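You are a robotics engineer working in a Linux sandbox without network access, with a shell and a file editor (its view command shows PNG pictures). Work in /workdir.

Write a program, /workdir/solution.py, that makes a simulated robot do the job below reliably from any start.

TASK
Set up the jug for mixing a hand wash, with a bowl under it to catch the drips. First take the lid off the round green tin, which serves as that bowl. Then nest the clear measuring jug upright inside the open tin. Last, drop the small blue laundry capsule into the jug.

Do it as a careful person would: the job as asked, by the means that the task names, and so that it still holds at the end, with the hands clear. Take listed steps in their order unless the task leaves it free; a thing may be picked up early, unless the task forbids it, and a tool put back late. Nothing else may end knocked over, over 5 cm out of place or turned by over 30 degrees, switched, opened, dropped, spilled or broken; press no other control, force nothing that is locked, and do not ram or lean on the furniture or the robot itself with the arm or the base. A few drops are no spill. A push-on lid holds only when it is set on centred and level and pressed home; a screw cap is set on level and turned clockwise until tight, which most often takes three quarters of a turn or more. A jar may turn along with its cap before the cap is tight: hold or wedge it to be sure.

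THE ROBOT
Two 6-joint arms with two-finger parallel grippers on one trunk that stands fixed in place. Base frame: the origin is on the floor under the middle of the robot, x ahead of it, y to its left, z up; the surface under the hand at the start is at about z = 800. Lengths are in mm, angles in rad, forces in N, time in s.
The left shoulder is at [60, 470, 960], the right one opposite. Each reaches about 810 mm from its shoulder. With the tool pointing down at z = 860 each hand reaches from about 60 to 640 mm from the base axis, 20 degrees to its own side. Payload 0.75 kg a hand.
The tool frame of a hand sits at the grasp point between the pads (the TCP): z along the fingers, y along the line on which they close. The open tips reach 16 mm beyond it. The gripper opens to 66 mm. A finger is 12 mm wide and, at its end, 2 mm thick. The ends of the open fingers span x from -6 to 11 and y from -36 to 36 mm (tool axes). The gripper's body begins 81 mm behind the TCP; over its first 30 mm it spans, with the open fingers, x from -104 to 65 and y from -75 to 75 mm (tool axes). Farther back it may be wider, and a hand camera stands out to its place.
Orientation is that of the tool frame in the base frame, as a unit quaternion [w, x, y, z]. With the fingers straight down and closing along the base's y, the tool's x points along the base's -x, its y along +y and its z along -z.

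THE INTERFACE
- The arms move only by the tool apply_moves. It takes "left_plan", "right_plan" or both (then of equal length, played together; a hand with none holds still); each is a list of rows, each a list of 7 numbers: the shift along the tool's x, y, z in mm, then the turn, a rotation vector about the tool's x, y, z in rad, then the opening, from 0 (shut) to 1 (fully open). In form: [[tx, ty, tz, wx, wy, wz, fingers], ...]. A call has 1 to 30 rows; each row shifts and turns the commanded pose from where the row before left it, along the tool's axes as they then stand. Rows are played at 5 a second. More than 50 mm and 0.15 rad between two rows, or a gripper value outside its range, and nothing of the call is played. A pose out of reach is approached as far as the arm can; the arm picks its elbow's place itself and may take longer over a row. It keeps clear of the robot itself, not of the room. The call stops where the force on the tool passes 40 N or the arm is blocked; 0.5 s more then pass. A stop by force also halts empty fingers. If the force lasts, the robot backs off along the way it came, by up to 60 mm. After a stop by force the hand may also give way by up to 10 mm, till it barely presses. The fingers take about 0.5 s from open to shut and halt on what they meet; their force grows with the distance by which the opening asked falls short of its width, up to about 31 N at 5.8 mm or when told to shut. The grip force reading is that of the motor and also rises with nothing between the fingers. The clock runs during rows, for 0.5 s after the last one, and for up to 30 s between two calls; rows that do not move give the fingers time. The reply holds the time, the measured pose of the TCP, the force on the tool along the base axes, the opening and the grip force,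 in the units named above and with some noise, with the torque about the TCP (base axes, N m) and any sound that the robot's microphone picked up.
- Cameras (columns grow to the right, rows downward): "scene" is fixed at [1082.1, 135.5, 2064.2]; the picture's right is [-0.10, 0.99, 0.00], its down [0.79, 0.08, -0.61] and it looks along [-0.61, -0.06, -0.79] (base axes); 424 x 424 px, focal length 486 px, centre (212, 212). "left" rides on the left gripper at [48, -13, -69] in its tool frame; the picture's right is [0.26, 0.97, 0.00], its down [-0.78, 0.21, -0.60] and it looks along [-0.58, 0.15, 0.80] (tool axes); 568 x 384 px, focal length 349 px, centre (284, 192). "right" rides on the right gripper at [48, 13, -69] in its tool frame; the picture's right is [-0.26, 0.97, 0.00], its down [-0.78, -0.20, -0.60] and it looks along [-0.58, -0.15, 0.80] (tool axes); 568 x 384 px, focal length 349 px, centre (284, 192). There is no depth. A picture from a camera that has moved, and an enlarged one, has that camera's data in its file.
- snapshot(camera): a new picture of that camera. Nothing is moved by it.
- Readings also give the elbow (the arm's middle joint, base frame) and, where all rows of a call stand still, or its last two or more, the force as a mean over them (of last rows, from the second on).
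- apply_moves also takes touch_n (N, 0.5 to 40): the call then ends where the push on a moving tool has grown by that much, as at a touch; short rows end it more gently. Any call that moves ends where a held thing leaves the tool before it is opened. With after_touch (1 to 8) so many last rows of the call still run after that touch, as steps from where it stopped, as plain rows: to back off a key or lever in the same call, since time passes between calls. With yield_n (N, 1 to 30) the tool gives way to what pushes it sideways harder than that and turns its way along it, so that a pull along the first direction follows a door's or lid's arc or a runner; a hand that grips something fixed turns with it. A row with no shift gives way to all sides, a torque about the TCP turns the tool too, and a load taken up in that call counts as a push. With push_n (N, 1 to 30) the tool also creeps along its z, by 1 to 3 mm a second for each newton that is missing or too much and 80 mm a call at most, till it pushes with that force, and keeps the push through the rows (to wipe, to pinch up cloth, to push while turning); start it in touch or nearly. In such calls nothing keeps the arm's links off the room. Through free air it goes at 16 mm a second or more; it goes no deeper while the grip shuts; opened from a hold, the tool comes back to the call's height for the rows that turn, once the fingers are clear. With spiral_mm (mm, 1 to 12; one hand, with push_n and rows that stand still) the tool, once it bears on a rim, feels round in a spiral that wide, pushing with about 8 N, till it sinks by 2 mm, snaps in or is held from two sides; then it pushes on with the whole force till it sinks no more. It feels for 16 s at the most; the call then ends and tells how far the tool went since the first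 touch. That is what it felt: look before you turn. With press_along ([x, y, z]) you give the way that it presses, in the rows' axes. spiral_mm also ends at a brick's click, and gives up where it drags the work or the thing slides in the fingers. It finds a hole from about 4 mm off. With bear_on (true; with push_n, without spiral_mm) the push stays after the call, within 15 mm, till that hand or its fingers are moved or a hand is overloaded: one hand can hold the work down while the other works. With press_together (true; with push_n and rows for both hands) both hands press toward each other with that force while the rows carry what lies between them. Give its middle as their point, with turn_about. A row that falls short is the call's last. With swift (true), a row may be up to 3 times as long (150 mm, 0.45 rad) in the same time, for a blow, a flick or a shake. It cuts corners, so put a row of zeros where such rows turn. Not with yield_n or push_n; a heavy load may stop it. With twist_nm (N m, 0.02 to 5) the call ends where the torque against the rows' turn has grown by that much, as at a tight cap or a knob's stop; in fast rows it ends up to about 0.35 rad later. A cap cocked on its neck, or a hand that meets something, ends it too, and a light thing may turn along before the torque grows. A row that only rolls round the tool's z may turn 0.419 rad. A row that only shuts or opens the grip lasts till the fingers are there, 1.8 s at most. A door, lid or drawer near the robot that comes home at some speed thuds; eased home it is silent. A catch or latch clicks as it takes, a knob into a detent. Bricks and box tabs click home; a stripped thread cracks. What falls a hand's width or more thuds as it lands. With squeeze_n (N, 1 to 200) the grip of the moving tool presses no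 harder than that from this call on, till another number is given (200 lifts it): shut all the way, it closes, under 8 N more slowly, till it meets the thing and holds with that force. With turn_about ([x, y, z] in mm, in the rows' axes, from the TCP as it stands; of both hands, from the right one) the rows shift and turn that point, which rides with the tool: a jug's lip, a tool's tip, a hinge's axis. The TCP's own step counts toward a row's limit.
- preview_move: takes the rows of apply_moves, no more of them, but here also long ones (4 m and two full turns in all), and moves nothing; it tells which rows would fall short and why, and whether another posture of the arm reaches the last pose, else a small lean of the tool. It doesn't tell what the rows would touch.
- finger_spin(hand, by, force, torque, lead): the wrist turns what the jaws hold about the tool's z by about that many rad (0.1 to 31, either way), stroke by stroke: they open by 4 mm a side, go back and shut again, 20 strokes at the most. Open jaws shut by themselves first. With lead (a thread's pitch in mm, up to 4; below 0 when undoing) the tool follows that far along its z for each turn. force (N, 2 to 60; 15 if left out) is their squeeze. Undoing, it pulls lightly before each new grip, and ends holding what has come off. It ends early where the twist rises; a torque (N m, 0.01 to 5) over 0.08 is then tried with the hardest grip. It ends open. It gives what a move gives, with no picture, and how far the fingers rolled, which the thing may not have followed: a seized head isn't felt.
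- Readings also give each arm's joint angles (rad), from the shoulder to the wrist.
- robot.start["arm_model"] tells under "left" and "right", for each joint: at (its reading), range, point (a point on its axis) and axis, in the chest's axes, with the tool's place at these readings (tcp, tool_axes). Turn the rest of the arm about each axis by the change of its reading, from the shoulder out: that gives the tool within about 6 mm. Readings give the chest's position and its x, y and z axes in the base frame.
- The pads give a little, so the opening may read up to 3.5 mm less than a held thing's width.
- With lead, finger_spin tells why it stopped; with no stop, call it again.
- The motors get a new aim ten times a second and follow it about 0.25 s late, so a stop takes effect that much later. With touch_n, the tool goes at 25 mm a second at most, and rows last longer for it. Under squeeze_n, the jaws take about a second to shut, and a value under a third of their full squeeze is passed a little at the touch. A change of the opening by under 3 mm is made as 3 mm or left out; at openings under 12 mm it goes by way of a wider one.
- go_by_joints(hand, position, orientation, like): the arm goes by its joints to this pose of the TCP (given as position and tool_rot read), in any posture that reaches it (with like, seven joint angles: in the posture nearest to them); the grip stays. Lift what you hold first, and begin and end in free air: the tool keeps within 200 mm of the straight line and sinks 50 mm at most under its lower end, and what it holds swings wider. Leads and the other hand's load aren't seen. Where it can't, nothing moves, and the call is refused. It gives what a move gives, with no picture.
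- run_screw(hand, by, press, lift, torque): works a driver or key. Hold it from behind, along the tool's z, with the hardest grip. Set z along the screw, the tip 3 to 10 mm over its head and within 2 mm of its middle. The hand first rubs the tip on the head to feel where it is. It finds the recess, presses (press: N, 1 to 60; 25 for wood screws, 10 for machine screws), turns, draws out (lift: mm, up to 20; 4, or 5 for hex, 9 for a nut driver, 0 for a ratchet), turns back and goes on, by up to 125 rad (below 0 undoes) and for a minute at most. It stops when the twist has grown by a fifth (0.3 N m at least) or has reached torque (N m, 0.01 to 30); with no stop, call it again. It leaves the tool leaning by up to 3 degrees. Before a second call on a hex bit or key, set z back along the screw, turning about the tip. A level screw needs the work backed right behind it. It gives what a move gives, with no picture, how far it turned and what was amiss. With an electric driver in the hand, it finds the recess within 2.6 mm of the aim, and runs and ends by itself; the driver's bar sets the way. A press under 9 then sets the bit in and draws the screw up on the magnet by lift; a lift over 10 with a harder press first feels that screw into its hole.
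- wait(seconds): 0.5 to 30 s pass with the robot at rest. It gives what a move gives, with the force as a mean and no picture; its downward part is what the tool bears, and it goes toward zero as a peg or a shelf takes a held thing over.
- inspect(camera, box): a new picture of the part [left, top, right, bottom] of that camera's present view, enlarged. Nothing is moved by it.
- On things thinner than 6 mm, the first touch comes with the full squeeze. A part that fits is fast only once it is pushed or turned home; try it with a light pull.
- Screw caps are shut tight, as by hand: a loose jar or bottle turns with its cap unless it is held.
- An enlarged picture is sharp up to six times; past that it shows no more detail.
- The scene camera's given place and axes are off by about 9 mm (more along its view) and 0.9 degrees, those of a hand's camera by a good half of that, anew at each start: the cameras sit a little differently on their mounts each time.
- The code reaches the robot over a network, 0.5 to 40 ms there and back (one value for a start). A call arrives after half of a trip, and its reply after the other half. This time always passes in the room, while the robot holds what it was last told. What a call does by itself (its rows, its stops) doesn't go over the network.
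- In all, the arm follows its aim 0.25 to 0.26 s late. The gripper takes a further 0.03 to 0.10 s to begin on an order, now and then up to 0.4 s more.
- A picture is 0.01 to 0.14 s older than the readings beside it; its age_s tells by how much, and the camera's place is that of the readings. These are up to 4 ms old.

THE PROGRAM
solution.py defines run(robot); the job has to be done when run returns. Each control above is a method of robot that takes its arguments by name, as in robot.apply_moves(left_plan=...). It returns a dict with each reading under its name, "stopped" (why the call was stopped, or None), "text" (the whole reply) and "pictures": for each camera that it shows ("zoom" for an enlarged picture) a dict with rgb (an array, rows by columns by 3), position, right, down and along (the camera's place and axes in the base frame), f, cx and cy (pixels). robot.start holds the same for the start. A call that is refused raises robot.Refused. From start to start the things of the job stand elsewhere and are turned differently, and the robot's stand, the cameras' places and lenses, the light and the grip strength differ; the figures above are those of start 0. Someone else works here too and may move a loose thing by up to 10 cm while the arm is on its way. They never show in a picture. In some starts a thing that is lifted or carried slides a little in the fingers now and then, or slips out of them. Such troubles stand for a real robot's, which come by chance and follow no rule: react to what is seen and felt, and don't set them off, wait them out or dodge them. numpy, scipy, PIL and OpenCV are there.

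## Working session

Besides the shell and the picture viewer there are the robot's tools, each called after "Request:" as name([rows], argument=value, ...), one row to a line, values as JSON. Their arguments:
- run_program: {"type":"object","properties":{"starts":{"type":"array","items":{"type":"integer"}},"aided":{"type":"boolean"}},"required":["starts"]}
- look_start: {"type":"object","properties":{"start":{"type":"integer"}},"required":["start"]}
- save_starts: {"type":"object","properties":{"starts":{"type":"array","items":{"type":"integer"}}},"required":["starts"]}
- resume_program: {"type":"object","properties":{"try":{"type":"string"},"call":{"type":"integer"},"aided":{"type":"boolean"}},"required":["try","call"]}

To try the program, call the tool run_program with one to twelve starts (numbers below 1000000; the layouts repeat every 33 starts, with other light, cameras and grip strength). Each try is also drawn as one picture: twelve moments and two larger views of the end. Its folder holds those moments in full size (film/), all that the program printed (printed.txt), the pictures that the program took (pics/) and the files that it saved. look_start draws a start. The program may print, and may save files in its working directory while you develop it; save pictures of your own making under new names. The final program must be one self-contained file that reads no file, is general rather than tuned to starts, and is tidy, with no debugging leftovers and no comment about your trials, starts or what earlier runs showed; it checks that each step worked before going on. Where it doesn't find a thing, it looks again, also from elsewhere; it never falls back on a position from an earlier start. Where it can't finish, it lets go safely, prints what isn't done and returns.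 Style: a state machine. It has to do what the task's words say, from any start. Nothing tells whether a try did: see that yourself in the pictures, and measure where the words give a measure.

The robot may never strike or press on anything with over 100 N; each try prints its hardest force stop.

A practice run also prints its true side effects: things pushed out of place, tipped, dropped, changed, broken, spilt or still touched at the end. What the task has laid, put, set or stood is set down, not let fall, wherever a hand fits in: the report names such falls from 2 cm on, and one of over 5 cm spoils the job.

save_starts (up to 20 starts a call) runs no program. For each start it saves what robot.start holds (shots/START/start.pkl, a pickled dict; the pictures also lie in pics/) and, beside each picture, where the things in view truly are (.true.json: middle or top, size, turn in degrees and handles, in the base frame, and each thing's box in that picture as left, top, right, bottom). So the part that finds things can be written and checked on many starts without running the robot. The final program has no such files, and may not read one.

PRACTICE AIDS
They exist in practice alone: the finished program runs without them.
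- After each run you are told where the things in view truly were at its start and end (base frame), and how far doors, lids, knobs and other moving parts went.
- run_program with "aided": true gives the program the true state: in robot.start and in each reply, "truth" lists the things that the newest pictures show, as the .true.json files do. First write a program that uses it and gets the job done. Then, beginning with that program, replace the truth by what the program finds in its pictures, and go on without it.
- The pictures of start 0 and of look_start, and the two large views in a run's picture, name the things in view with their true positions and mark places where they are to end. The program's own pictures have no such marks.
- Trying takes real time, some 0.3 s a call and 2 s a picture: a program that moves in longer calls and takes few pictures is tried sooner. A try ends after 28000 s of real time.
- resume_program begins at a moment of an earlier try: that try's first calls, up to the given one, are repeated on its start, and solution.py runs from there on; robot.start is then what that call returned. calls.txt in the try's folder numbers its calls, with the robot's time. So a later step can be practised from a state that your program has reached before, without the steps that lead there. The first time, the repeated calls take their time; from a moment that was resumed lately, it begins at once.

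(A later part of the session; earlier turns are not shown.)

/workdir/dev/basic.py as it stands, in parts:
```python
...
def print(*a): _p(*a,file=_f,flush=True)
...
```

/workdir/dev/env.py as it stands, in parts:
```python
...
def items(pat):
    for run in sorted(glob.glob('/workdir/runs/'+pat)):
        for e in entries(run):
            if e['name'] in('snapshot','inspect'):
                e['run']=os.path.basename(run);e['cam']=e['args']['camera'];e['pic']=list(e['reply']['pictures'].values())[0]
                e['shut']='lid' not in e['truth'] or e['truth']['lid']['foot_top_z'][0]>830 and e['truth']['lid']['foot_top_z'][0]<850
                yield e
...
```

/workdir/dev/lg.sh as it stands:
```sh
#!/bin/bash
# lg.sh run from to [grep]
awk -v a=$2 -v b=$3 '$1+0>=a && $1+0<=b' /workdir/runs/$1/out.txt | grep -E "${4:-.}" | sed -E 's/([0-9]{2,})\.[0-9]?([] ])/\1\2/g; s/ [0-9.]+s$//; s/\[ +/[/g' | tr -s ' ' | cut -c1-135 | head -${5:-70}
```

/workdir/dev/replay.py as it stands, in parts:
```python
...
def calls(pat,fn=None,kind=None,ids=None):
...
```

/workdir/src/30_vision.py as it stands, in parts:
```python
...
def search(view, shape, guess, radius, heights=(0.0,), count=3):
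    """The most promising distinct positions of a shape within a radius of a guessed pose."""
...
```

Request:
run_program(starts=[351,352,353,354,355,356,357,358,359,360,361,362])

```text
start 351: the program ran to its end; ended at 257 s after 147 calls; force stops 0; side effects: none; picture: runs/029_start351/film.png
truly, at the start (base frame, mm): mending tin middle [370.0, -28.0, 830.0], turned -90.0 degrees; measuring jug middle [363.0, 248.0, 872.0], turned 4.0 degrees; laundry capsule middle [488.0, 139.0, 809.0], turned -76.0 degrees; thread spool middle [470.0, 372.0, 821.0], turned -90.0 degrees; chevron reflector middle [554.0, -430.0, 800.0], its own corners [[527.0, -392.0, 800.0], [527.0, -468.0, 800.0], [590.0, -430.0, 800.0], [590.0, -430.0, 800.0]], 100% lying open; lid middle [370.0, -28.0, 863.0], turned -90.0 degrees
truly, at the end (base frame, mm): mending tin middle [370.0, -29.0, 830.0], turned -90.0 degrees; measuring jug middle [385.0, -34.0, 876.0], turned -17.0 degrees; laundry capsule middle [361.0, -26.0, 829.0], turned -109.0 degrees
DROP_CAPSULE: the capsule is no longer where it was

start 352: the program ran to its end; ended at 231 s after 131 calls; force stops 0; side effects: none; picture: runs/029_start352/film.png
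truly, at the start (base frame, mm): mending tin middle [370.0, -47.0, 830.0], turned -90.0 degrees; measuring jug middle [331.0, 348.0, 872.0], turned 117.0 degrees; laundry capsule middle [523.0, 217.0, 809.0], turned -131.0 degrees; thread spool middle [470.0, 353.0, 821.0], turned -90.0 degrees; lid middle [370.0, -47.0, 863.0], turned -90.0 degrees; chevron reflector middle [554.0, -380.0, 800.0], its own corners [[527.0, -342.0, 800.0], [527.0, -418.0, 800.0], [590.0, -380.0, 800.0], [590.0, -380.0, 800.0]], 100% lying open
truly, at the end (base frame, mm): mending tin middle [371.0, -47.0, 830.0], turned -91.0 degrees; measuring jug middle [364.0, -30.0, 876.0], turned 99.0 degrees; laundry capsule middle [376.0, -56.0, 817.0], turned 73.0 degrees; thread spool middle [470.0, 353.0, 821.0], turned -90.0 degrees; lint roller middle [310.0, -750.0, 826.0], turned -78.0 degrees
truly, parts that move: dial turns from 0 (shut) to 355 (open) degrees: 0 at the start, 0 to 0 on the way, 0 at the end

start 353: the program ran to its end; ended at 249 s after 144 calls; force stops 0; side effects: none; picture: runs/029_start353/film.png
truly, at the start (base frame, mm): mending tin middle [370.0, -39.0, 830.0], turned -90.0 degrees; measuring jug middle [320.0, 259.0, 872.0], turned -144.0 degrees; laundry capsule middle [469.0, 183.0, 809.0], turned 74.0 degrees; thread spool middle [470.0, 361.0, 821.0], turned -90.0 degrees; lid middle [370.0, -39.0, 863.0], turned -90.0 degrees
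truly, at the end (base frame, mm): mending tin middle [369.0, -41.0, 830.0], turned -90.0 degrees; measuring jug middle [361.0, -61.0, 876.0], turned -116.0 degrees; laundry capsule middle [378.0, -30.0, 817.0], turned 67.0 degrees; thread spool middle [470.0, 361.0, 821.0], turned -90.0 degrees; lint roller middle [310.0, -750.0, 826.0], turned -78.0 degrees; ruler middle [410.0, -750.0, 801.0], turned -94.0 degrees
NEST_JUG: the jug is no longer where it was

start 354: the program ran to its end; ended at 300 s after 183 calls; force stops 0; side effects: none; picture: runs/029_start354/film.png
truly, at the start (base frame, mm): mending tin middle [420.0, -248.0, 830.0], turned -90.0 degrees; measuring jug middle [376.0, 47.0, 872.0], turned 128.0 degrees; laundry capsule middle [569.0, -213.0, 809.0], turned -73.0 degrees; lid middle [420.0, -248.0, 863.0], turned -90.0 degrees
truly, at the end (base frame, mm): mending tin middle [420.0, -248.0, 830.0], turned -90.0 degrees; measuring jug middle [405.0, -245.0, 876.0], turned 164.0 degrees; laundry capsule middle [435.0, -253.0, 817.0], turned 162.0 degrees; lid middle [460.0, -440.0, 817.0], turned -82.0 degrees
NEST_JUG: the tin is not under the jug
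NEST_JUG: the jug is no longer where it was

start 355: the program ran to its end; ended at 298 s after 167 calls; force stops 0; side effects: none; picture: runs/029_start355/film.png
truly, at the start (base frame, mm): mending tin middle [470.0, -97.0, 830.0], turned -90.0 degrees; measuring jug middle [442.0, 139.0, 872.0], turned 100.0 degrees; laundry capsule middle [571.0, 135.0, 809.0], turned 178.0 degrees; lid middle [470.0, -97.0, 863.0], turned -90.0 degrees
truly, at the end (base frame, mm): mending tin middle [470.0, -95.0, 830.0], turned -90.0 degrees; measuring jug middle [465.0, -79.0, 876.0], turned 97.0 degrees; laundry capsule middle [481.0, -95.0, 826.0], turned 69.0 degrees

start 356: the program ran to its end; ended at 205 s after 126 calls; force stops 0; side effects: none; picture: runs/029_start356/film.png
truly, at the start (base frame, mm): mending tin middle [420.0, -43.0, 830.0], turned -90.0 degrees; measuring jug middle [354.0, 191.0, 872.0], turned 84.0 degrees; laundry capsule middle [592.0, -40.0, 809.0], turned 174.0 degrees; lid middle [420.0, -43.0, 863.0], turned -90.0 degrees; thread spool middle [520.0, 357.0, 821.0], turned -90.0 degrees
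truly, at the end (base frame, mm): mending tin middle [421.0, -44.0, 830.0], turned -91.0 degrees; measuring jug middle [418.0, -28.0, 876.0], turned 94.0 degrees; laundry capsule middle [417.0, -63.0, 817.0], turned 151.0 degrees; lint roller middle [360.0, -500.0, 826.0], turned -78.0 degrees; ruler middle [460.0, -500.0, 801.0], turned -94.0 degrees; linen spray bottle trigger middle [620.0, -629.0, 980.0], turned to -0.0 degrees (shut 0.0, open 20.0); pencil middle [520.0, -480.0, 804.0], turned -81.0 degrees; linen spray bottle middle [610.0, -600.0, 912.0], turned 110.0 degrees; thread spool middle [520.0, 357.0, 821.0], turned -90.0 degrees
truly, parts that move: linen spray bottle trigger turns from 0 (shut) to 20 (open) degrees: -0 at the start, -0 to -0 on the way, -0 at the end

start 357: the program ran to its end; ended at 235 s after 137 calls; force stops 0; side effects: none; picture: runs/029_start357/film.png
truly, at the start (base frame, mm): mending tin middle [401.0, -130.0, 830.0], turned -90.0 degrees; measuring jug middle [371.0, 130.0, 872.0], turned 59.0 degrees; laundry capsule middle [517.0, 102.0, 809.0], turned 71.0 degrees; lid middle [401.0, -130.0, 863.0], turned -90.0 degrees; thread spool middle [501.0, 270.0, 821.0], turned -90.0 degrees
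truly, at the end (base frame, mm): mending tin middle [401.0, -130.0, 830.0], turned -90.0 degrees; measuring jug middle [414.0, -116.0, 876.0], turned 43.0 degrees; laundry capsule middle [416.0, -97.0, 826.0], turned -21.0 degrees; lid middle [412.0, -327.0, 817.0], turned -97.0 degrees; lint roller middle [310.0, -750.0, 826.0], turned -78.0 degrees; ruler middle [410.0, -750.0, 801.0], turned -94.0 degrees

start 358: the program ran to its end; ended at 237 s after 136 calls; force stops 0; side effects: none; picture: runs/029_start358/film.png
truly, at the start (base frame, mm): mending tin middle [370.0, -84.0, 830.0], turned -90.0 degrees; measuring jug middle [364.0, 247.0, 872.0], turned 78.0 degrees; laundry capsule middle [495.0, 103.0, 809.0], turned 77.0 degrees; thread spool middle [470.0, 316.0, 821.0], turned -90.0 degrees; lid middle [370.0, -84.0, 863.0], turned -90.0 degrees; chevron reflector middle [554.0, -430.0, 800.0], its own corners [[527.0, -392.0, 800.0], [527.0, -468.0, 800.0], [590.0, -430.0, 800.0], [590.0, -430.0, 800.0]], 100% lying open
truly, at the end (base frame, mm): mending tin middle [370.0, -86.0, 830.0], turned -91.0 degrees; measuring jug middle [365.0, -72.0, 876.0], turned 110.0 degrees; laundry capsule middle [367.0, -78.0, 817.0], turned 108.0 degrees; thread spool middle [470.0, 316.0, 821.0], turned -90.0 degrees; pressing cloth middle [463.0, 699.0, 801.0], its own corners [[296.0, 816.0, 801.0], [299.0, 592.0, 801.0], [619.0, 591.0, 801.0], [616.0, 815.0, 801.0]], 100% lying open

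start 359: the program ran to its end; ended at 203 s after 125 calls; force stops 0; side effects: none; picture: runs/029_start359/film.png
truly, at the start (base frame, mm): mending tin middle [370.0, -210.0, 830.0], turned -90.0 degrees; measuring jug middle [309.0, 68.0, 872.0], turned -177.0 degrees; laundry capsule middle [516.0, -226.0, 809.0], turned 14.0 degrees; lid middle [370.0, -210.0, 863.0], turned -90.0 degrees; chevron reflector middle [554.0, -330.0, 800.0], its own corners [[527.0, -292.0, 800.0], [527.0, -368.0, 800.0], [590.0, -330.0, 800.0], [590.0, -330.0, 800.0]], 100% lying open
truly, at the end (base frame, mm): mending tin middle [370.0, -210.0, 830.0], turned -90.0 degrees; measuring jug middle [364.0, -202.0, 876.0], turned 176.0 degrees; laundry capsule middle [375.0, -182.0, 836.0], turned 155.0 degrees; lid middle [391.0, -410.0, 817.0], turned -85.0 degrees; lint roller middle [310.0, -700.0, 826.0], turned -78.0 degrees; ruler middle [410.0, -700.0, 801.0], turned -94.0 degrees; pencil middle [470.0, -680.0, 804.0], turned -81.0 degrees; dial middle [570.0, -640.0, 848.0], turned to 0.0 degrees (shut 0.0, open 355.0)
truly, parts that move: dial turns from 0 (shut) to 355 (open) degrees: 0 at the start, 0 to 0 on the way, 0 at the end

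start 360: the program ran to its end; ended at 304 s after 168 calls; force stops 0; side effects: none; picture: runs/029_start360/film.png
truly, at the start (base frame, mm): mending tin middle [440.0, -80.0, 830.0], turned -90.0 degrees; measuring jug middle [461.0, 163.0, 872.0], turned 175.0 degrees; laundry capsule middle [508.0, 52.0, 809.0], turned 175.0 degrees; lid middle [440.0, -80.0, 863.0], turned -90.0 degrees; thread spool middle [540.0, 320.0, 821.0], turned -90.0 degrees
truly, at the end (base frame, mm): mending tin middle [438.0, -111.0, 830.0], turned -90.0 degrees; measuring jug middle [424.0, -98.0, 876.0], turned 158.0 degrees; laundry capsule middle [446.0, -114.0, 817.0], turned 83.0 degrees; lid middle [442.0, -434.0, 817.0], turned -93.0 degrees; lint roller middle [310.0, -700.0, 826.0], turned -78.0 degrees; ruler middle [410.0, -700.0, 801.0], turned -94.0 degrees; pencil middle [470.0, -680.0, 804.0], turned -81.0 degrees; dial middle [570.0, -640.0, 848.0], turned to 0.0 degrees (shut 0.0, open 355.0)
truly, parts that move: dial turns from 0 (shut) to 355 (open) degrees: 0 at the start, 0 to 0 on the way, 0 at the end

start 361: the program ran to its end; ended at 319 s after 179 calls; force stops 0; side effects: none; picture: runs/029_start361/film.png
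truly, at the start (base frame, mm): mending tin middle [370.0, -105.0, 830.0], turned -90.0 degrees; measuring jug middle [450.0, 94.0, 872.0], turned -16.0 degrees; laundry capsule middle [501.0, -87.0, 809.0], turned 60.0 degrees; lid middle [370.0, -105.0, 863.0], turned -90.0 degrees; thread spool middle [470.0, 295.0, 821.0], turned -90.0 degrees
truly, at the end (base frame, mm): mending tin middle [370.0, -105.0, 830.0], turned -90.0 degrees; measuring jug middle [374.0, -121.0, 876.0], turned -74.0 degrees; laundry capsule middle [376.0, -110.0, 817.0], turned -70.0 degrees; thread spool middle [470.0, 295.0, 821.0], turned -90.0 degrees; lid middle [455.0, -281.0, 817.0], turned -98.0 degrees
NEST_JUG: the jug is no longer where it was
DROP_CAPSULE: the right arm stopped: stopped in row 14 (right hand): the held thing left the tool; the commanded pose is now the measured one
RECOVER: the capsule is not in the fingers

start 362: the program ran to its end; ended at 205 s after 126 calls; force stops 0; side effects: none; picture: runs/029_start362/film.png
truly, at the start (base frame, mm): mending tin middle [320.0, -303.0, 830.0], turned -90.0 degrees; measuring jug middle [283.0, -59.0, 872.0], turned -96.0 degrees; laundry capsule middle [485.0, -107.0, 809.0], turned 30.0 degrees; lid middle [320.0, -303.0, 863.0], turned -90.0 degrees; chevron reflector middle [504.0, -430.0, 800.0], its own corners [[477.0, -392.0, 800.0], [477.0, -468.0, 800.0], [540.0, -430.0, 800.0], [540.0, -430.0, 800.0]], 100% lying open; reflector strip middle [520.0, 460.0, 800.0], its own corners [[513.0, 531.0, 800.0], [503.0, 391.0, 800.0], [528.0, 389.0, 800.0], [538.0, 529.0, 800.0]], 100% lying open; pressing cloth middle [413.0, 699.0, 801.0], its own corners [[246.0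, 816.0, 801.0], [250.0, 592.0, 801.0], [570.0, 591.0, 801.0], [566.0, 815.0, 801.0]], 100% lying open; dial middle [520.0, -740.0, 848.0], turned to 0.0 degrees (shut 0.0, open 355.0)
truly, at the end (base frame, mm): mending tin middle [319.0, -304.0, 830.0], turned -90.0 degrees; measuring jug middle [316.0, -320.0, 876.0], turned -96.0 degrees; laundry capsule middle [301.0, -292.0, 817.0], turned -126.0 degrees; lid middle [312.0, -503.0, 817.0], turned -94.0 degrees; pressing cloth middle [413.0, 699.0, 801.0], its own corners [[246.0, 816.0, 801.0], [250.0, 592.0, 801.0], [570.0, 591.0, 801.0], [566.0, 815.0, 801.0]], 100% lying open; chevron reflector middle [504.0, -430.0, 800.0], its own corners [[477.0, -392.0, 800.0], [477.0, -468.0, 800.0], [540.0, -430.0, 800.0], [540.0, -430.0, 800.0]], 100% lying open; reflector strip middle [520.0, 460.0, 800.0], its own corners [[513.0, 531.0, 800.0], [503.0, 391.0, 800.0], [528.0, 389.0, 800.0], [538.0, 529.0, 800.0]], 100% lying open
truly, parts that move: dial turns from 0 (shut) to 355 (open) degrees: 0 at the start, 0 to 0 on the way, 0 at the end
```

View /workdir/runs/029_start360/film.png

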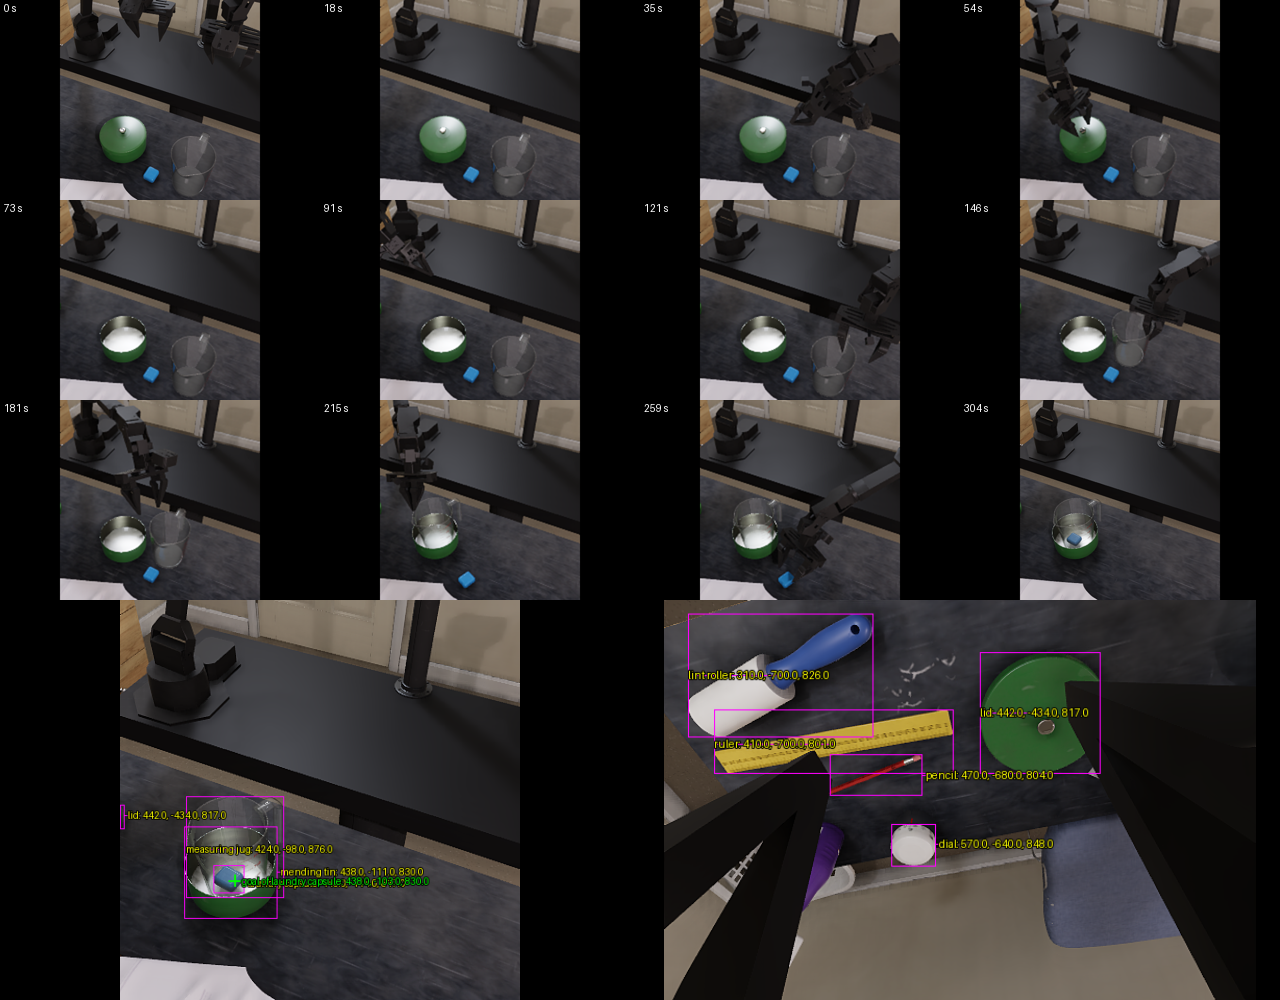

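```bash
cd /workdir && for s in 360 354 359; do ls runs/029_start$s/pics/*.png | xargs -n1 basename | sed -E 's/.png//; s/_(.).*/\1/' | tr '\n' ' '; echo; done
```

```text
000l 000r 000s 006l 012r 016s 018r 022l 025l 029r 031r 035r 037r 040r 042r 046r 048r 051r 053r 069r 072r 076l 079l 082l 087l 089l 091l 094l 097l 099l 102l 118r 120r 123r 125r 130r 132r 135r 137r 140r 142r 145r 147r 149r 151r 152r 162r 165r 170l 174l 177l 179l 181l 184l 186l 197r 199r 
000l 000r 000s 006l 012r 016s 018r 021r 023r 026r 030r 032r 034r 037r 040r 043r 045r 048r 066r 068r 071r 073r 078r 081r 083r 085r 089r 091r 094r 096r 098r 101r 117r 119r 122r 124r 128r 134r 136r 139r 141r 143r 147r 149r 151r 153r 157r 159r 161r 163r 166r 168r 170r 171r 182r 184r 187r 190r 192r 194r 196r 200r 203r 211r 213r 
000l 000r 000s 006l 012r 016s 018r 021r 024r 026r 031r 034r 036r 038r 042r 044r 047r 049r 065r 067r 070r 072r 076r 078r 081r 083r 087r 089r 091r 094r 096r 098r 101r 102r 114r 117r 119r 124r 126r 129r 131r 134r 138r 146r 148r 
```

```bash
cd /workdir && cat > dev/pm.py <<'E'
import cv2,numpy as np,sys,glob
run,cols,w=sys.argv[1],int(sys.argv[2]),int(sys.argv[3]); n=sys.argv[4:]
im=[cv2.resize(cv2.imread(glob.glob(f'/workdir/runs/{run}/pics/{int(k):03d}_*.png')[0]),(w,w*384//568),interpolation=cv2.INTER_AREA) for k in n]
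im=[(255*(i/255.)**.75).astype(np.uint8) for i in im]
for i,k in zip(im,n): cv2.putText(i,k,(4,20),0,.7,(0,255,255),2)
im+=[im[0]*0]*(-len(im)%cols)
cv2.imwrite('/workdir/v/a.png',np.vstack([np.hstack(im[i:i+cols]) for i in range(0,len(im),cols)]))
E
python3 dev/pm.py 029_start360 4 420 123 125 130 132 135 137 140 142 145 147 149 151
```

```text
(no output)
```

View /workdir/v/a.png

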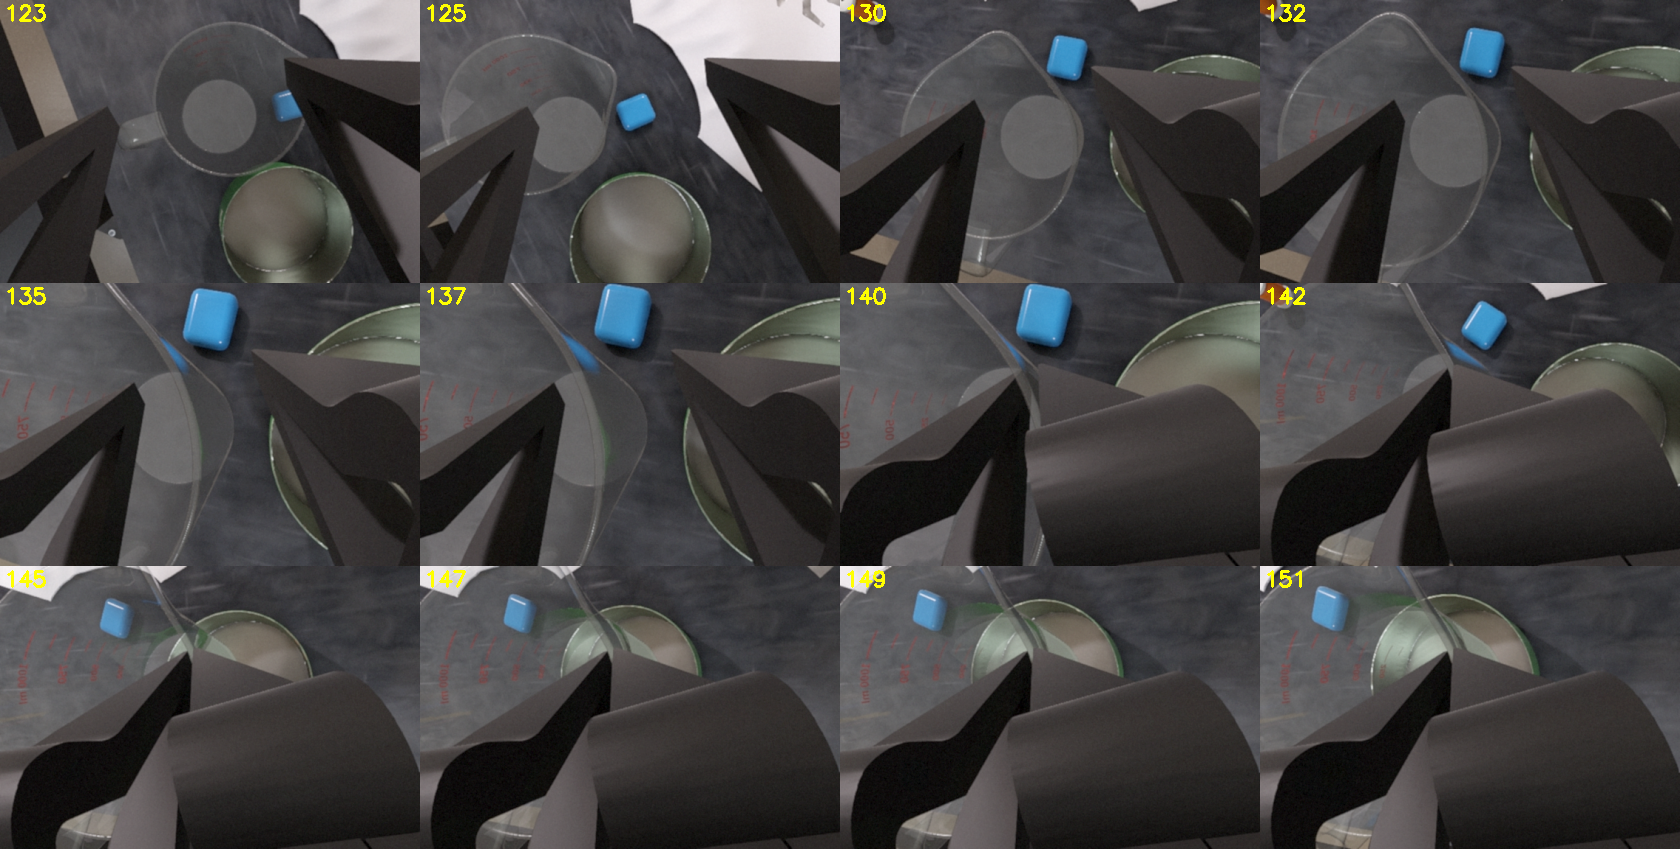

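```bash
cd /workdir && cat src/*.py dev/t_debug.py > solution.py && python3 dev/pm.py 029_start354 4 420 85 89 91 94 96 98 101 117 122 128 134 136
```

```text
(no output)
```

View /workdir/v/a.png

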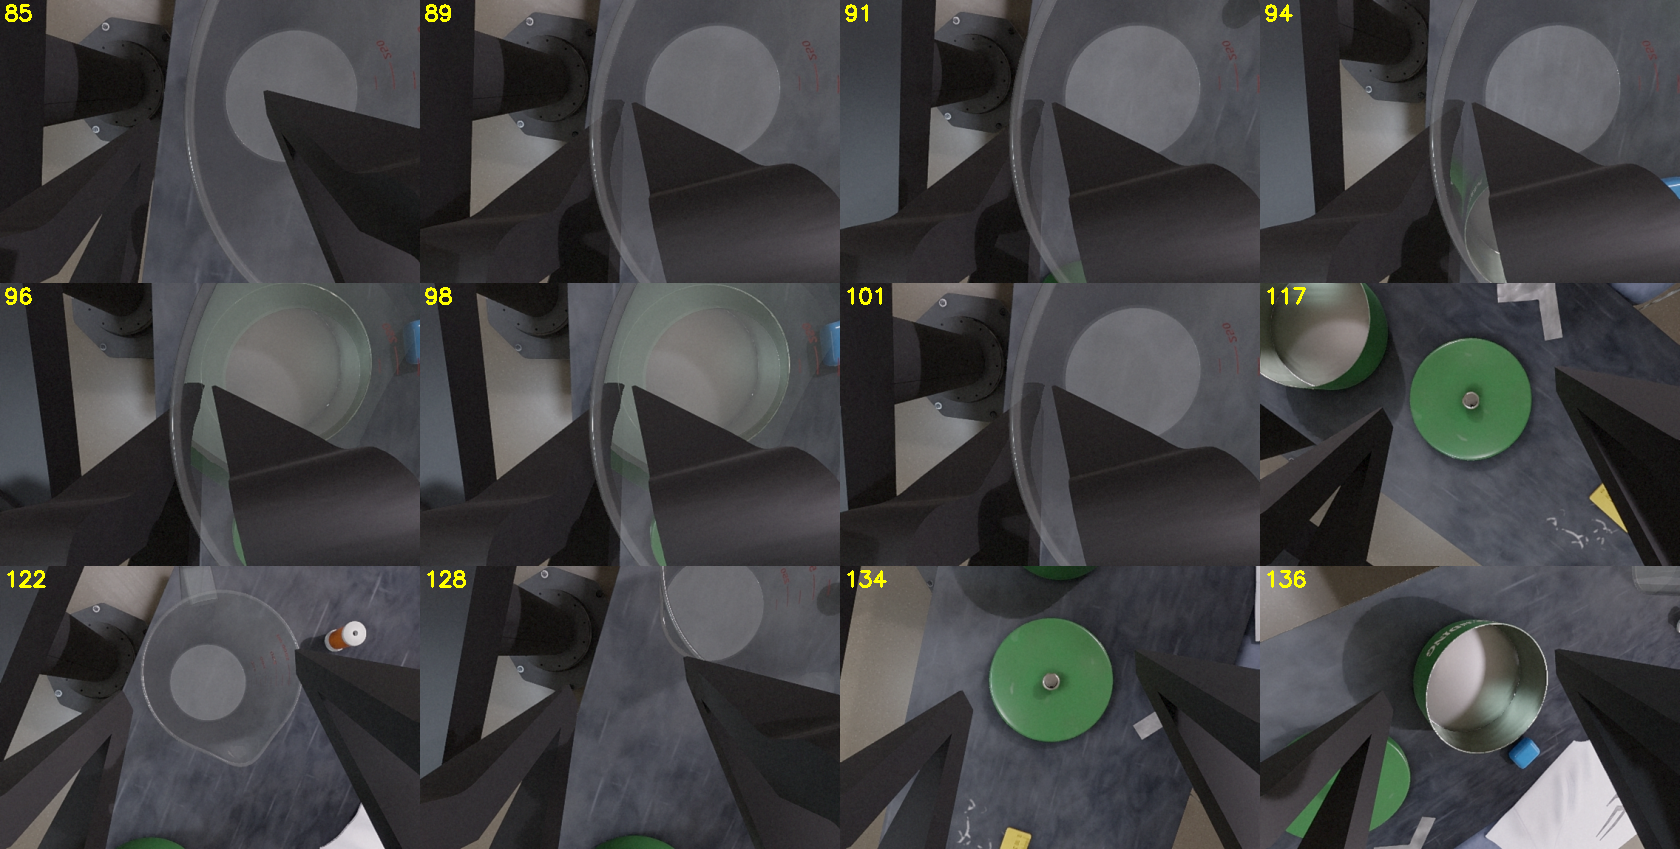

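Request:
run_program(starts=[360,354,359,361], aided=true)

```text
start 360: the program ran to its end; ended at 309 s after 174 calls; force stops 0; side effects: none; picture: runs/030_start360/film.png
truly, at the start (base frame, mm): mending tin middle [440.0, -80.0, 830.0], turned -90.0 degrees; measuring jug middle [461.0, 163.0, 872.0], turned 175.0 degrees; laundry capsule middle [508.0, 52.0, 809.0], turned 175.0 degrees; lid middle [440.0, -80.0, 863.0], turned -90.0 degrees; thread spool middle [540.0, 320.0, 821.0], turned -90.0 degrees
truly, at the end (base frame, mm): mending tin middle [439.0, -81.0, 830.0], turned -90.0 degrees; measuring jug middle [421.0, -76.0, 876.0], turned 171.0 degrees; laundry capsule middle [451.0, -81.0, 817.0], turned -108.0 degrees; lid middle [439.0, -434.0, 817.0], turned -93.0 degrees; lint roller middle [310.0, -700.0, 826.0], turned -78.0 degrees; ruler middle [410.0, -700.0, 801.0], turned -94.0 degrees; pencil middle [470.0, -680.0, 804.0], turned -81.0 degrees; dial middle [570.0, -640.0, 848.0], turned to 0.0 degrees (shut 0.0, open 355.0)
truly, parts that move: dial turns from 0 (shut) to 355 (open) degrees: 0 at the start, 0 to 0 on the way, 0 at the end

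start 354: the program ran to its end; ended at 201 s after 126 calls; force stops 0; side effects: none; picture: runs/030_start354/film.png
truly, at the start (base frame, mm): mending tin middle [420.0, -248.0, 830.0], turned -90.0 degrees; measuring jug middle [376.0, 47.0, 872.0], turned 128.0 degrees; laundry capsule middle [569.0, -213.0, 809.0], turned -73.0 degrees; lid middle [420.0, -248.0, 863.0], turned -90.0 degrees
truly, at the end (base frame, mm): mending tin middle [420.0, -248.0, 830.0], turned -90.0 degrees; measuring jug middle [408.0, -233.0, 876.0], turned 118.0 degrees; laundry capsule middle [398.0, -226.0, 826.0], turned -149.0 degrees; lid middle [459.0, -440.0, 817.0], turned -82.0 degrees

start 359: the program ran to its end; ended at 206 s after 130 calls; force stops 0; side effects: none; picture: runs/030_start359/film.png
truly, at the start (base frame, mm): mending tin middle [370.0, -210.0, 830.0], turned -90.0 degrees; measuring jug middle [309.0, 68.0, 872.0], turned -177.0 degrees; laundry capsule middle [516.0, -226.0, 809.0], turned 14.0 degrees; lid middle [370.0, -210.0, 863.0], turned -90.0 degrees; chevron reflector middle [554.0, -330.0, 800.0], its own corners [[527.0, -292.0, 800.0], [527.0, -368.0, 800.0], [590.0, -330.0, 800.0], [590.0, -330.0, 800.0]], 100% lying open
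truly, at the end (base frame, mm): mending tin middle [370.0, -210.0, 830.0], turned -90.0 degrees; measuring jug middle [356.0, -212.0, 876.0], turned 178.0 degrees; laundry capsule middle [355.0, -205.0, 817.0], turned 154.0 degrees; lid middle [381.0, -413.0, 817.0], turned -84.0 degrees; lint roller middle [310.0, -700.0, 826.0], turned -78.0 degrees; ruler middle [410.0, -700.0, 801.0], turned -94.0 degrees; pencil middle [470.0, -680.0, 804.0], turned -81.0 degrees; dial middle [570.0, -640.0, 848.0], turned to 0.0 degrees (shut 0.0, open 355.0)
truly, parts that move: dial turns from 0 (shut) to 355 (open) degrees: 0 at the start, 0 to 0 on the way, 0 at the end

start 361: the program ran to its end; ended at 222 s after 128 calls; force stops 0; side effects: none; picture: runs/030_start361/film.png
truly, at the start (base frame, mm): mending tin middle [370.0, -105.0, 830.0], turned -90.0 degrees; measuring jug middle [450.0, 94.0, 872.0], turned -16.0 degrees; laundry capsule middle [501.0, -87.0, 809.0], turned 60.0 degrees; lid middle [370.0, -105.0, 863.0], turned -90.0 degrees; thread spool middle [470.0, 295.0, 821.0], turned -90.0 degrees
truly, at the end (base frame, mm): mending tin middle [370.0, -105.0, 830.0], turned -90.0 degrees; measuring jug middle [377.0, -121.0, 876.0], turned -66.0 degrees; laundry capsule middle [356.0, -97.0, 817.0], turned 103.0 degrees; thread spool middle [470.0, 295.0, 821.0], turned -90.0 degrees; lid middle [455.0, -283.0, 817.0], turned -99.0 degrees; chevron reflector middle [554.0, -480.0, 800.0], its own corners [[527.0, -442.0, 800.0], [527.0, -518.0, 800.0], [590.0, -480.0, 800.0], [590.0, -480.0, 800.0]], 100% lying open
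```

```bash
cd /workdir && dev/lg.sh 030_start354 0 999 'track_level'; dev/lg.sh 030_start360 100 140 'jug0|tin0|PLAN|grip'; python3 - <<'E'
import glob,os
P=sorted(os.path.basename(p) for p in glob.glob('runs/029_start360/pics/*.png'))[3:]
C=[l.split() for l in open('runs/029_start360/calls.txt') if 'snapshot' in l]
print([(p[:3],c[0],c[1]) for p,c in zip(P,C) if 134<int(p[:3])<153])
E
cat > solution.py <<'E'
def run(robot):
    for cam in ('right','scene'):
        r=robot.snapshot(camera=cam)
        for t in r['truth']:
            if t['name'] in ('measuring jug','mending tin','laundry capsule'): print(cam,{k:v for k,v in t.items() if k in('name','centre','yaw','tilt','foot_top_z')})
    print(r.get('right_position'),r.get('right_finger_gap'),robot.start.get('right_position'),robot.start.get('right_finger_gap'))
E
```

```text
79 #32 track_level tin0 ok 0.49/0.62 [420 -250 799] tilt 0.2 yaw -0 err [0.6 -2.6 -0.9]
81 #34 track_level tin0 ok 0.47/0.62 [420 -249 799 ] tilt 0.1 yaw -0 err [0.5 -1.6 -1. ]
83 #36 track_level tin0 ok 0.48/0.55 [415 -248 807] tilt 0.4 yaw 0 err [-4.6 -0.9 7.4]
100 #36 locate jug0 ok 0.96/0.92 [417 63 790] tilt 0.6 yaw -176 err [5.2 -6.4 -9.6]
102 PLAN nest jug right cost 2.0 lean -0.61 az 106 goal [447 -88 804 ] q [1. 0.9 0.9 -0.4 0.9 -2.2] offs [0. -3.9 -1.9]
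105 grip 44 43 [440 8.7 997]
106 #40 track jug0 ok 0.79/0.83 [421 62 793] tilt 0.4 yaw -176 err [9.4 -7.6 -6.9]
108 #41 track jug0 ok 0.79/0.77 [421 61 792] tilt 0.2 yaw -175 err [9.6 -8.9 -7.1]
110 #42 track jug0 ok 0.70/0.37 [422 58 796 ] tilt 0.4 yaw -175 err [11 -11 -4. ]
112 #43 track jug0 ok 0.70/0.33 [423 58 796] tilt 0.4 yaw -175 err [11 -12 -3.9]
113 grip 0.0 6.8 [443 4.7 918 ]
115 #44 track_held jug0 ok 0.89/0.21 [423 57 802] tilt 0.4 yaw -177 err [11 -6.4 -2.1]
117 #45 track_held jug0 ok 0.78/0.29 [428 58 884] tilt 2.4 yaw -177 err [13 -5.9 1.8]
119 #46 track_held jug0 ok 0.62/0.38 [456 -90 889] tilt 3.4 yaw 169 err [14 -7.8 4.6]
119 #47 track_level tin0 ok 0.74/0.38 [445 -89 796] tilt 0.4 yaw 0 err [6. -8.5 -3.1]
121 #48 track_held jug0 NO 0.46/0.46 [451 -89 891] tilt 3.7 yaw 168 err [21 -6.3 -2.7]
121 #49 track_level tin0 ok 0.73/0.47 [444 -89 796] tilt 0.5 yaw 0 err [5.9 -8.5 -3.8]
123 #50 track_held jug0 NO 0.48/0.46 [452 -82 876] tilt 4.4 yaw 166 err [19 1.4 3.3]
123 #51 track_level tin0 ok 0.72/0.46 [445 -90 796] tilt 0.5 yaw -0 err [6.3 -9.1 -3.7]
125 #52 track_held jug0 ok 0.62/0.38 [441 -89 844] tilt 0.5 yaw 169 err [9.5 -6.7 -0.3]
126 #53 track_held jug0 ok 0.65/0.38 [441 -89 844] tilt 0.5 yaw 169 err [9.6 -6.7 -0.3]
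136 grip 34 34 [446 -148 924 ]
138 grip 66 66 [445 -148 1000]
[('135', '110', '192.2'), ('137', '112', '193.4'), ('140', '115', '197.6'), ('142', '117', '200.0'), ('145', '119', '203.3'), ('147', '121', '206.5'), ('149', '123', '209.4'), ('151', '125', '212.6'), ('152', '126', '212.9')]
```

Request:
resume_program(try="029_start360", call=116, aided=true)

```text
start 360: the program ran to its end; ended at 200 s after 2 calls; force stops 0; side effects: measuring jug is still touched; picture: runs/031_start360/film.png
truly, at the start (base frame, mm): mending tin middle [440.0, -80.0, 830.0], turned -90.0 degrees; measuring jug middle [461.0, 163.0, 872.0], turned 175.0 degrees; laundry capsule middle [508.0, 52.0, 809.0], turned 175.0 degrees; lid middle [440.0, -80.0, 863.0], turned -90.0 degrees; thread spool middle [540.0, 320.0, 821.0], turned -90.0 degrees
truly, at the end (base frame, mm): mending tin middle [439.0, -83.0, 830.0], turned -90.0 degrees; measuring jug middle [415.0, 67.0, 928.0], turned 168.0 degrees; laundry capsule middle [529.0, 47.0, 809.0], turned 154.0 degrees; thread spool middle [540.0, 320.0, 821.0], turned -90.0 degrees; drop-shaped reflector middle [779.0, 109.0, 802.0], its own corners [[773.0, 125.0, 802.0], [757.0, 89.0, 802.0], [793.0, 100.0, 802.0], [800.0, 131.0, 802.0]], 100% lying open; wavy reflector middle [806.0, 90.0, 802.0], its own corners [[812.0, 136.0, 802.0], [795.0, 35.0, 802.0], [800.0, 37.0, 802.0], [836.0, 114.0, 802.0]], 100% lying open
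right {'name': 'mending tin', 'centre': [439.0, -83.0, 830.0], 'yaw': -90.0, 'tilt': 0, 'foot_top_z': [800.0, 860.0]}
right {'name': 'measuring jug', 'centre': [416.0, 67.0, 928.0], 'yaw': 168.0, 'tilt': 7, 'foot_top_z': [844.0, 1012.0]}
right {'name': 'laundry capsule', 'centre': [529.0, 47.0, 809.0], 'yaw': 154.0, 'tilt': 0, 'foot_top_z': [800.0, 819.0]}
scene {'name': 'mending tin', 'centre': [439.0, -83.0, 830.0], 'yaw': -90.0, 'tilt': 0, 'foot_top_z': [800.0, 860.0]}
scene {'name': 'measuring jug', 'centre': [415.0, 67.0, 928.0], 'yaw': 168.0, 'tilt': 7, 'foot_top_z': [845.0, 1012.0]}
scene {'name': 'laundry capsule', 'centre': [529.0, 47.0, 809.0], 'yaw': 154.0, 'tilt': 0, 'foot_top_z': [800.0, 819.0]}
None None [449.7, 4.0, 1010.2] 2.2
```

Request:
resume_program(try="029_start360", call=118, aided=true)

```text
start 360: the program ran to its end; ended at 203 s after 2 calls; force stops 0; side effects: measuring jug is still touched; picture: runs/032_start360/film.png
truly, at the start (base frame, mm): mending tin middle [440.0, -80.0, 830.0], turned -90.0 degrees; measuring jug middle [461.0, 163.0, 872.0], turned 175.0 degrees; laundry capsule middle [508.0, 52.0, 809.0], turned 175.0 degrees; lid middle [440.0, -80.0, 863.0], turned -90.0 degrees; thread spool middle [540.0, 320.0, 821.0], turned -90.0 degrees
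truly, at the end (base frame, mm): mending tin middle [438.0, -111.0, 830.0], turned -90.0 degrees; measuring jug middle [432.0, -70.0, 943.0], turned 157.0 degrees; laundry capsule middle [529.0, 47.0, 809.0], turned 154.0 degrees; lid middle [442.0, -434.0, 817.0], turned -93.0 degrees
right {'name': 'mending tin', 'centre': [438.0, -111.0, 830.0], 'yaw': -90.0, 'tilt': 0, 'foot_top_z': [800.0, 860.0]}
right {'name': 'measuring jug', 'centre': [432.0, -70.0, 943.0], 'yaw': 157.0, 'tilt': 2, 'foot_top_z': [867.0, 1019.0]}
right {'name': 'laundry capsule', 'centre': [529.0, 47.0, 809.0], 'yaw': 154.0, 'tilt': 0, 'foot_top_z': [800.0, 819.0]}
scene {'name': 'mending tin', 'centre': [438.0, -111.0, 830.0], 'yaw': -90.0, 'tilt': 0, 'foot_top_z': [800.0, 860.0]}
scene {'name': 'measuring jug', 'centre': [432.0, -70.0, 943.0], 'yaw': 157.0, 'tilt': 2, 'foot_top_z': [867.0, 1019.0]}
scene {'name': 'laundry capsule', 'centre': [529.0, 47.0, 809.0], 'yaw': 154.0, 'tilt': 0, 'foot_top_z': [800.0, 819.0]}
None None [459.6, -145.2, 1016.6] 2.2
```

```bash
cd /workdir && cat src/*.py > solution.py && cat > /tmp/g.py <<'E'
import glob,re,numpy as np
out=[];N=[]
for f in sorted(glob.glob('/workdir/runs/0[123]*/out.txt')):
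    if int(f.split('/')[3][:3])<17: continue
    for blk in open(f).read().split('PLAN ')[1:]:
        blk=blk.split('STATE SURVEY')[0]
        name=blk.split()[1]
        m=re.search(r'grip 0.0 ([\d.]+)',blk)
        if not m or name=='capsule': continue
        rest=blk[m.end():].split('   grip')[0]
        g=[float(m[1])]+[float(x) for x in re.findall(r'gap ([\d.]+)',rest)]
        lean=re.search(r'lean (\S+)',blk)[1]
        N.append((name,g[0],g[0]-min(g),max(g)-g[0]))
        if np.ptp(g)>0.7: print(f.split('/')[3],name,lean,g[:9],re.findall(r'track_held \w+ (ok|NO)',rest)[:7].count('ok'),re.findall(r'PRINT (.{0,50})',blk)[:1])
for n in ('jug','lid'):
    a=np.array([x[1:] for x in N if x[0]==n]);print(n,len(a),np.percentile(a,[0,10,50,90,95],axis=0).T.round(1))
E
python3 /tmp/g.py
```

```text
017_start113 jug -0.25 [4.8, 4.8, 4.4, 4.2, 4.2, 4.0, 3.8, 3.8, 3.8] 7 []
018_start129 jug -0.74 [10.8, 11.6] 0 ['NEST_JUG: the left arm stopped: stopped in row 8 (']
018_start140 jug -0.20 [4.1, 4.1, 4.1, 3.1, 3.1, 3.1, 3.1, 3.1] 7 []
018_start144 jug -0.56 [7.5, 6.4, 6.4, 6.4, 6.4, 6.4, 6.4] 5 []
019_start151 jug -0.44 [5.1, 4.7, 4.7, 3.9, 3.9, 3.9, 3.9, 3.9] 7 []
019_start154 jug -0.44 [5.2, 5.2, 5.2, 4.2, 4.2, 4.2, 4.2] 2 []
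019_start156 jug -0.44 [6.6, 6.6, 3.5, 3.5, 3.5, 3.5, 3.5] 1 []
019_start160 jug -0.50 [6.2, 5.2, 5.2, 5.2, 5.2, 5.2, 5.2, 5.2] 7 []
020_start165 jug -0.20 [3.8, 3.5, 3.5, 3.5, 13.6, 13.6] 0 ['NEST_JUG: injected drop']
020_start167 jug -0.20 [3.9, 3.9, 3.9, 3.9, 14.0, 14.0] 0 ['NEST_JUG: injected drop']
020_start173 jug -0.20 [3.7, 3.3, 3.3, 2.6, 12.6, 12.6] 0 ['NEST_JUG: injected drop']
020_start178 jug -0.20 [4.0, 4.0, 4.0, 4.0, 14.0, 14.0] 0 ['NEST_JUG: injected drop']
020_start182 jug -0.20 [4.4, 4.4, 4.4, 4.4, 14.4, 14.4] 0 ['NEST_JUG: injected drop']
020_start184 jug -0.44 [5.8, 5.5, 5.5, 5.5, 15.6, 15.6] 0 ['NEST_JUG: injected drop']
020_start189 lid -0.15 [20.0, 20.0, 20.0, 20.0, 30.0, 30.0] 0 ['OPEN_TIN: injected drop']
020_start193 lid -0.15 [19.2, 19.2, 19.2, 19.2, 29.3, 29.3] 0 ['OPEN_TIN: injected drop']
020_start194 jug -0.44 [5.9, 5.9, 5.9, 5.9, 15.8, 15.8] 0 ['NEST_JUG: injected drop']
020_start197 jug -0.32 [4.3, 3.5, 2.3, 2.3, 12.5, 12.5] 0 ['NEST_JUG: injected drop']
022_start165 jug -0.20 [3.8, 3.8, 3.8, 3.8, 14.0, 13.6] 0 ['NEST_JUG: injected drop']
022_start167 jug -0.26 [4.5, 4.5, 4.5, 4.5, 14.6, 14.6] 0 ['NEST_JUG: injected drop']
022_start173 jug -0.20 [3.3, 3.3, 3.3, 3.3, 13.3, 13.3] 0 ['NEST_JUG: injected drop']
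022_start173 jug 0.86 [5.2, 4.4, 4.1] 1 []
022_start173 jug -0.20 [4.4, 4.4, 3.7, 3.7, 3.7, 3.3] 5 ['NEST_JUG: the tin is not under the jug']
022_start178 jug -0.20 [4.2, 4.2, 4.2, 4.2, 14.2, 14.2] 0 ['NEST_JUG: injected drop']
022_start182 jug -0.20 [4.4, 4.4, 4.4, 4.4, 14.4, 14.4] 0 ['NEST_JUG: injected drop']
022_start182 jug -0.44 [5.2, 3.7, 3.7, 3.0, 3.0, 3.0, 3.0, 3.0, 3.0] 7 []
022_start184 jug -0.44 [6.2, 5.5, 5.5, 5.5, 15.6, 15.6] 0 ['NEST_JUG: injected drop']
022_start189 lid -0.15 [20.0, 20.0, 20.0, 20.0, 30.0, 30.0] 0 ['OPEN_TIN: injected drop']
022_start189 jug -0.44 [6.4, 5.6, 4.0, 4.0, 3.2, 3.2, 3.2, 3.2] 7 []
022_start193 lid -0.15 [19.4, 19.2, 19.2, 19.2, 29.3, 29.3] 0 ['OPEN_TIN: injected drop']
022_start193 jug -0.50 [5.5, 4.9, 4.9, 4.9, 4.9, 4.9, 4.8, 4.8] 6 []
022_start194 jug -0.44 [5.9, 5.9, 5.9, 5.9, 16.1, 15.8] 0 ['NEST_JUG: injected drop']
022_start197 jug -0.32 [4.3, 3.1, 2.7, 2.3, 12.5, 12.5] 0 ['NEST_JUG: injected drop']
023_start166 jug -0.62 [6.2, 6.2, 6.2, 6.2, 16.1, 16.1] 0 ['NEST_JUG: injected drop']
023_start166 jug 0.57 [4.8, 3.5] 0 ['RELAY: the left arm stopped: stopped in row 14 (le']
023_start166 jug -0.26 [4.6, 3.5, 3.5] 1 []
023_start166 jug -0.38 [5.5, 4.6, 4.4, 4.4, 4.4, 4.4, 4.4, 4.4, 4.4] 7 []
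023_start169 jug -0.44 [6.4, 6.4, 6.4, 6.4, 16.6, 16.4] 0 ['NEST_JUG: injected drop']
023_start170 jug -0.20 [4.0, 3.8, 3.8, 2.9, 13.0, 12.8] 0 ['NEST_JUG: injected drop']
023_start170 jug 0.38 [5.0, 5.0, 2.9] 0 []
023_start170 jug -0.44 [5.5, 4.8, 4.8, 4.8, 4.6, 4.6, 4.6, 4.6] 6 []
023_start171 jug -0.44 [4.7, 4.7, 4.7, 4.7, 14.8, 14.8] 0 ['NEST_JUG: injected drop']
023_start171 jug 0.94 [6.5, 6.5, 5.2] 1 []
023_start172 jug -0.20 [2.9, 2.9, 2.9, 2.9, 13.0, 13.0] 0 ['NEST_JUG: injected drop']
023_start172 jug -0.20 [4.1, 3.4, 3.1, 3.1, 3.1, 3.1, 3.1, 3.1] 6 []
023_start173 jug -0.20 [4.1, 4.1, 3.7, 3.7, 13.7, 13.7] 0 ['NEST_JUG: injected drop']
023_start173 jug 0.66 [4.1, 3.0, 2.6] 1 []
023_start174 jug -0.32 [5.4, 5.4, 5.4, 5.4, 15.6, 15.6] 0 ['NEST_JUG: injected drop']
023_start174 jug 0.93 [5.4, 4.8, 3.7] 1 []
023_start175 jug -0.50 [5.8, 5.5, 2.2, 2.2, 12.2, 12.2] 0 ['NEST_JUG: injected drop']
023_start176 lid -0.45 [19.8, 19.8, 19.8, 19.8, 29.9, 29.9] 0 ['OPEN_TIN: injected drop']
023_start178 jug -0.20 [4.2, 4.2, 4.2, 4.2, 14.2, 14.2] 0 ['NEST_JUG: injected drop']
023_start182 jug -0.20 [4.4, 4.1, 4.1, 4.1, 14.1, 14.1] 0 ['NEST_JUG: injected drop']
023_start182 jug 0.60 [6.7, 6.7, 5.5] 1 []
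023_start197 jug -0.32 [3.9, 3.5, 3.5, 3.5, 14.0, 13.7] 0 ['NEST_JUG: injected drop']
023_start197 jug 0.77 [6.6, 6.6, 5.1] 1 []
024_start220 jug -0.44 [6.5, 6.5, 2.7, 2.7, 2.7, 2.7, 2.7, 2.7, 2.7] 7 []
024_start221 jug -0.44 [5.0, 5.0, 4.3, 4.3, 4.3, 4.3, 4.3, 4.3, 4.3] 6 []
024_start223 jug -0.56 [6.8, 6.8, 6.8, 5.8, 5.8, 5.8, 5.8, 5.6] 7 []
025_start225 jug -0.62 [6.6, 6.5, 6.1, 5.1, 5.1, 4.9, 4.9, 4.9, 4.9] 6 []
025_start228 jug -0.56 [6.8, 6.1, 6.1, 6.0, 6.0, 5.5, 5.5] 2 []
025_start229 jug -0.56 [4.7, 4.7, 4.4, 3.4, 3.4, 3.4, 3.4, 3.4, 3.4] 7 []
025_start230 jug -0.31 [3.4, 3.4, 3.4, 3.4, 3.4, 3.2, 3.2, 3.2, 5.3] 3 []
025_start232 jug -0.62 [7.0, 6.0, 6.0, 6.0, 6.0, 6.0, 6.0, 6.0, 6.0] 7 []
025_start240 jug -0.32 [3.8, 2.9, 2.9, 2.9, 2.7, 2.5, 2.5, 2.5, 2.5] 6 []
025_start255 jug -0.44 [6.1, 5.8, 5.8, 5.8, 5.1, 5.1, 5.1, 5.1, 5.1] 7 []
028_start232 jug -0.62 [6.2, 5.8, 5.8, 5.5, 5.5, 5.5, 5.5, 5.5, 5.5] 5 []
028_start312 jug -0.32 [5.4, 4.7, 4.7, 4.3, 4.3, 4.3, 4.3] 6 []
028_start318 jug -0.32 [5.5, 5.4, 5.4, 5.4, 4.2, 4.2, 4.2, 4.1, 4.1] 5 []
030_start359 jug -0.44 [6.1, 5.8, 4.8, 4.8, 4.8, 4.8, 4.8, 4.8, 4.8] 7 []
030_start360 jug -0.61 [6.8, 6.5, 5.9, 5.5, 5.5, 5.5, 5.3, 5.3] 5 []
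030_start361 jug -0.56 [4.8, 4.6, 4.6, 3.4, 3.4, 3.4, 3.4, 3.4, 3.4] 4 []
jug 147 [[ 2.2  3.1  4.8  6.7  6.9]
 [ 0.   0.   0.3  1.3  1.9]
 [ 0.   0.   0.   9.9 10.1]]
lid 101 [[18.9 19.1 19.6 20.  20.1]
 [ 0.   0.   0.   0.1  0.3]
 [ 0.   0.   0.   0.   0.3]]
```

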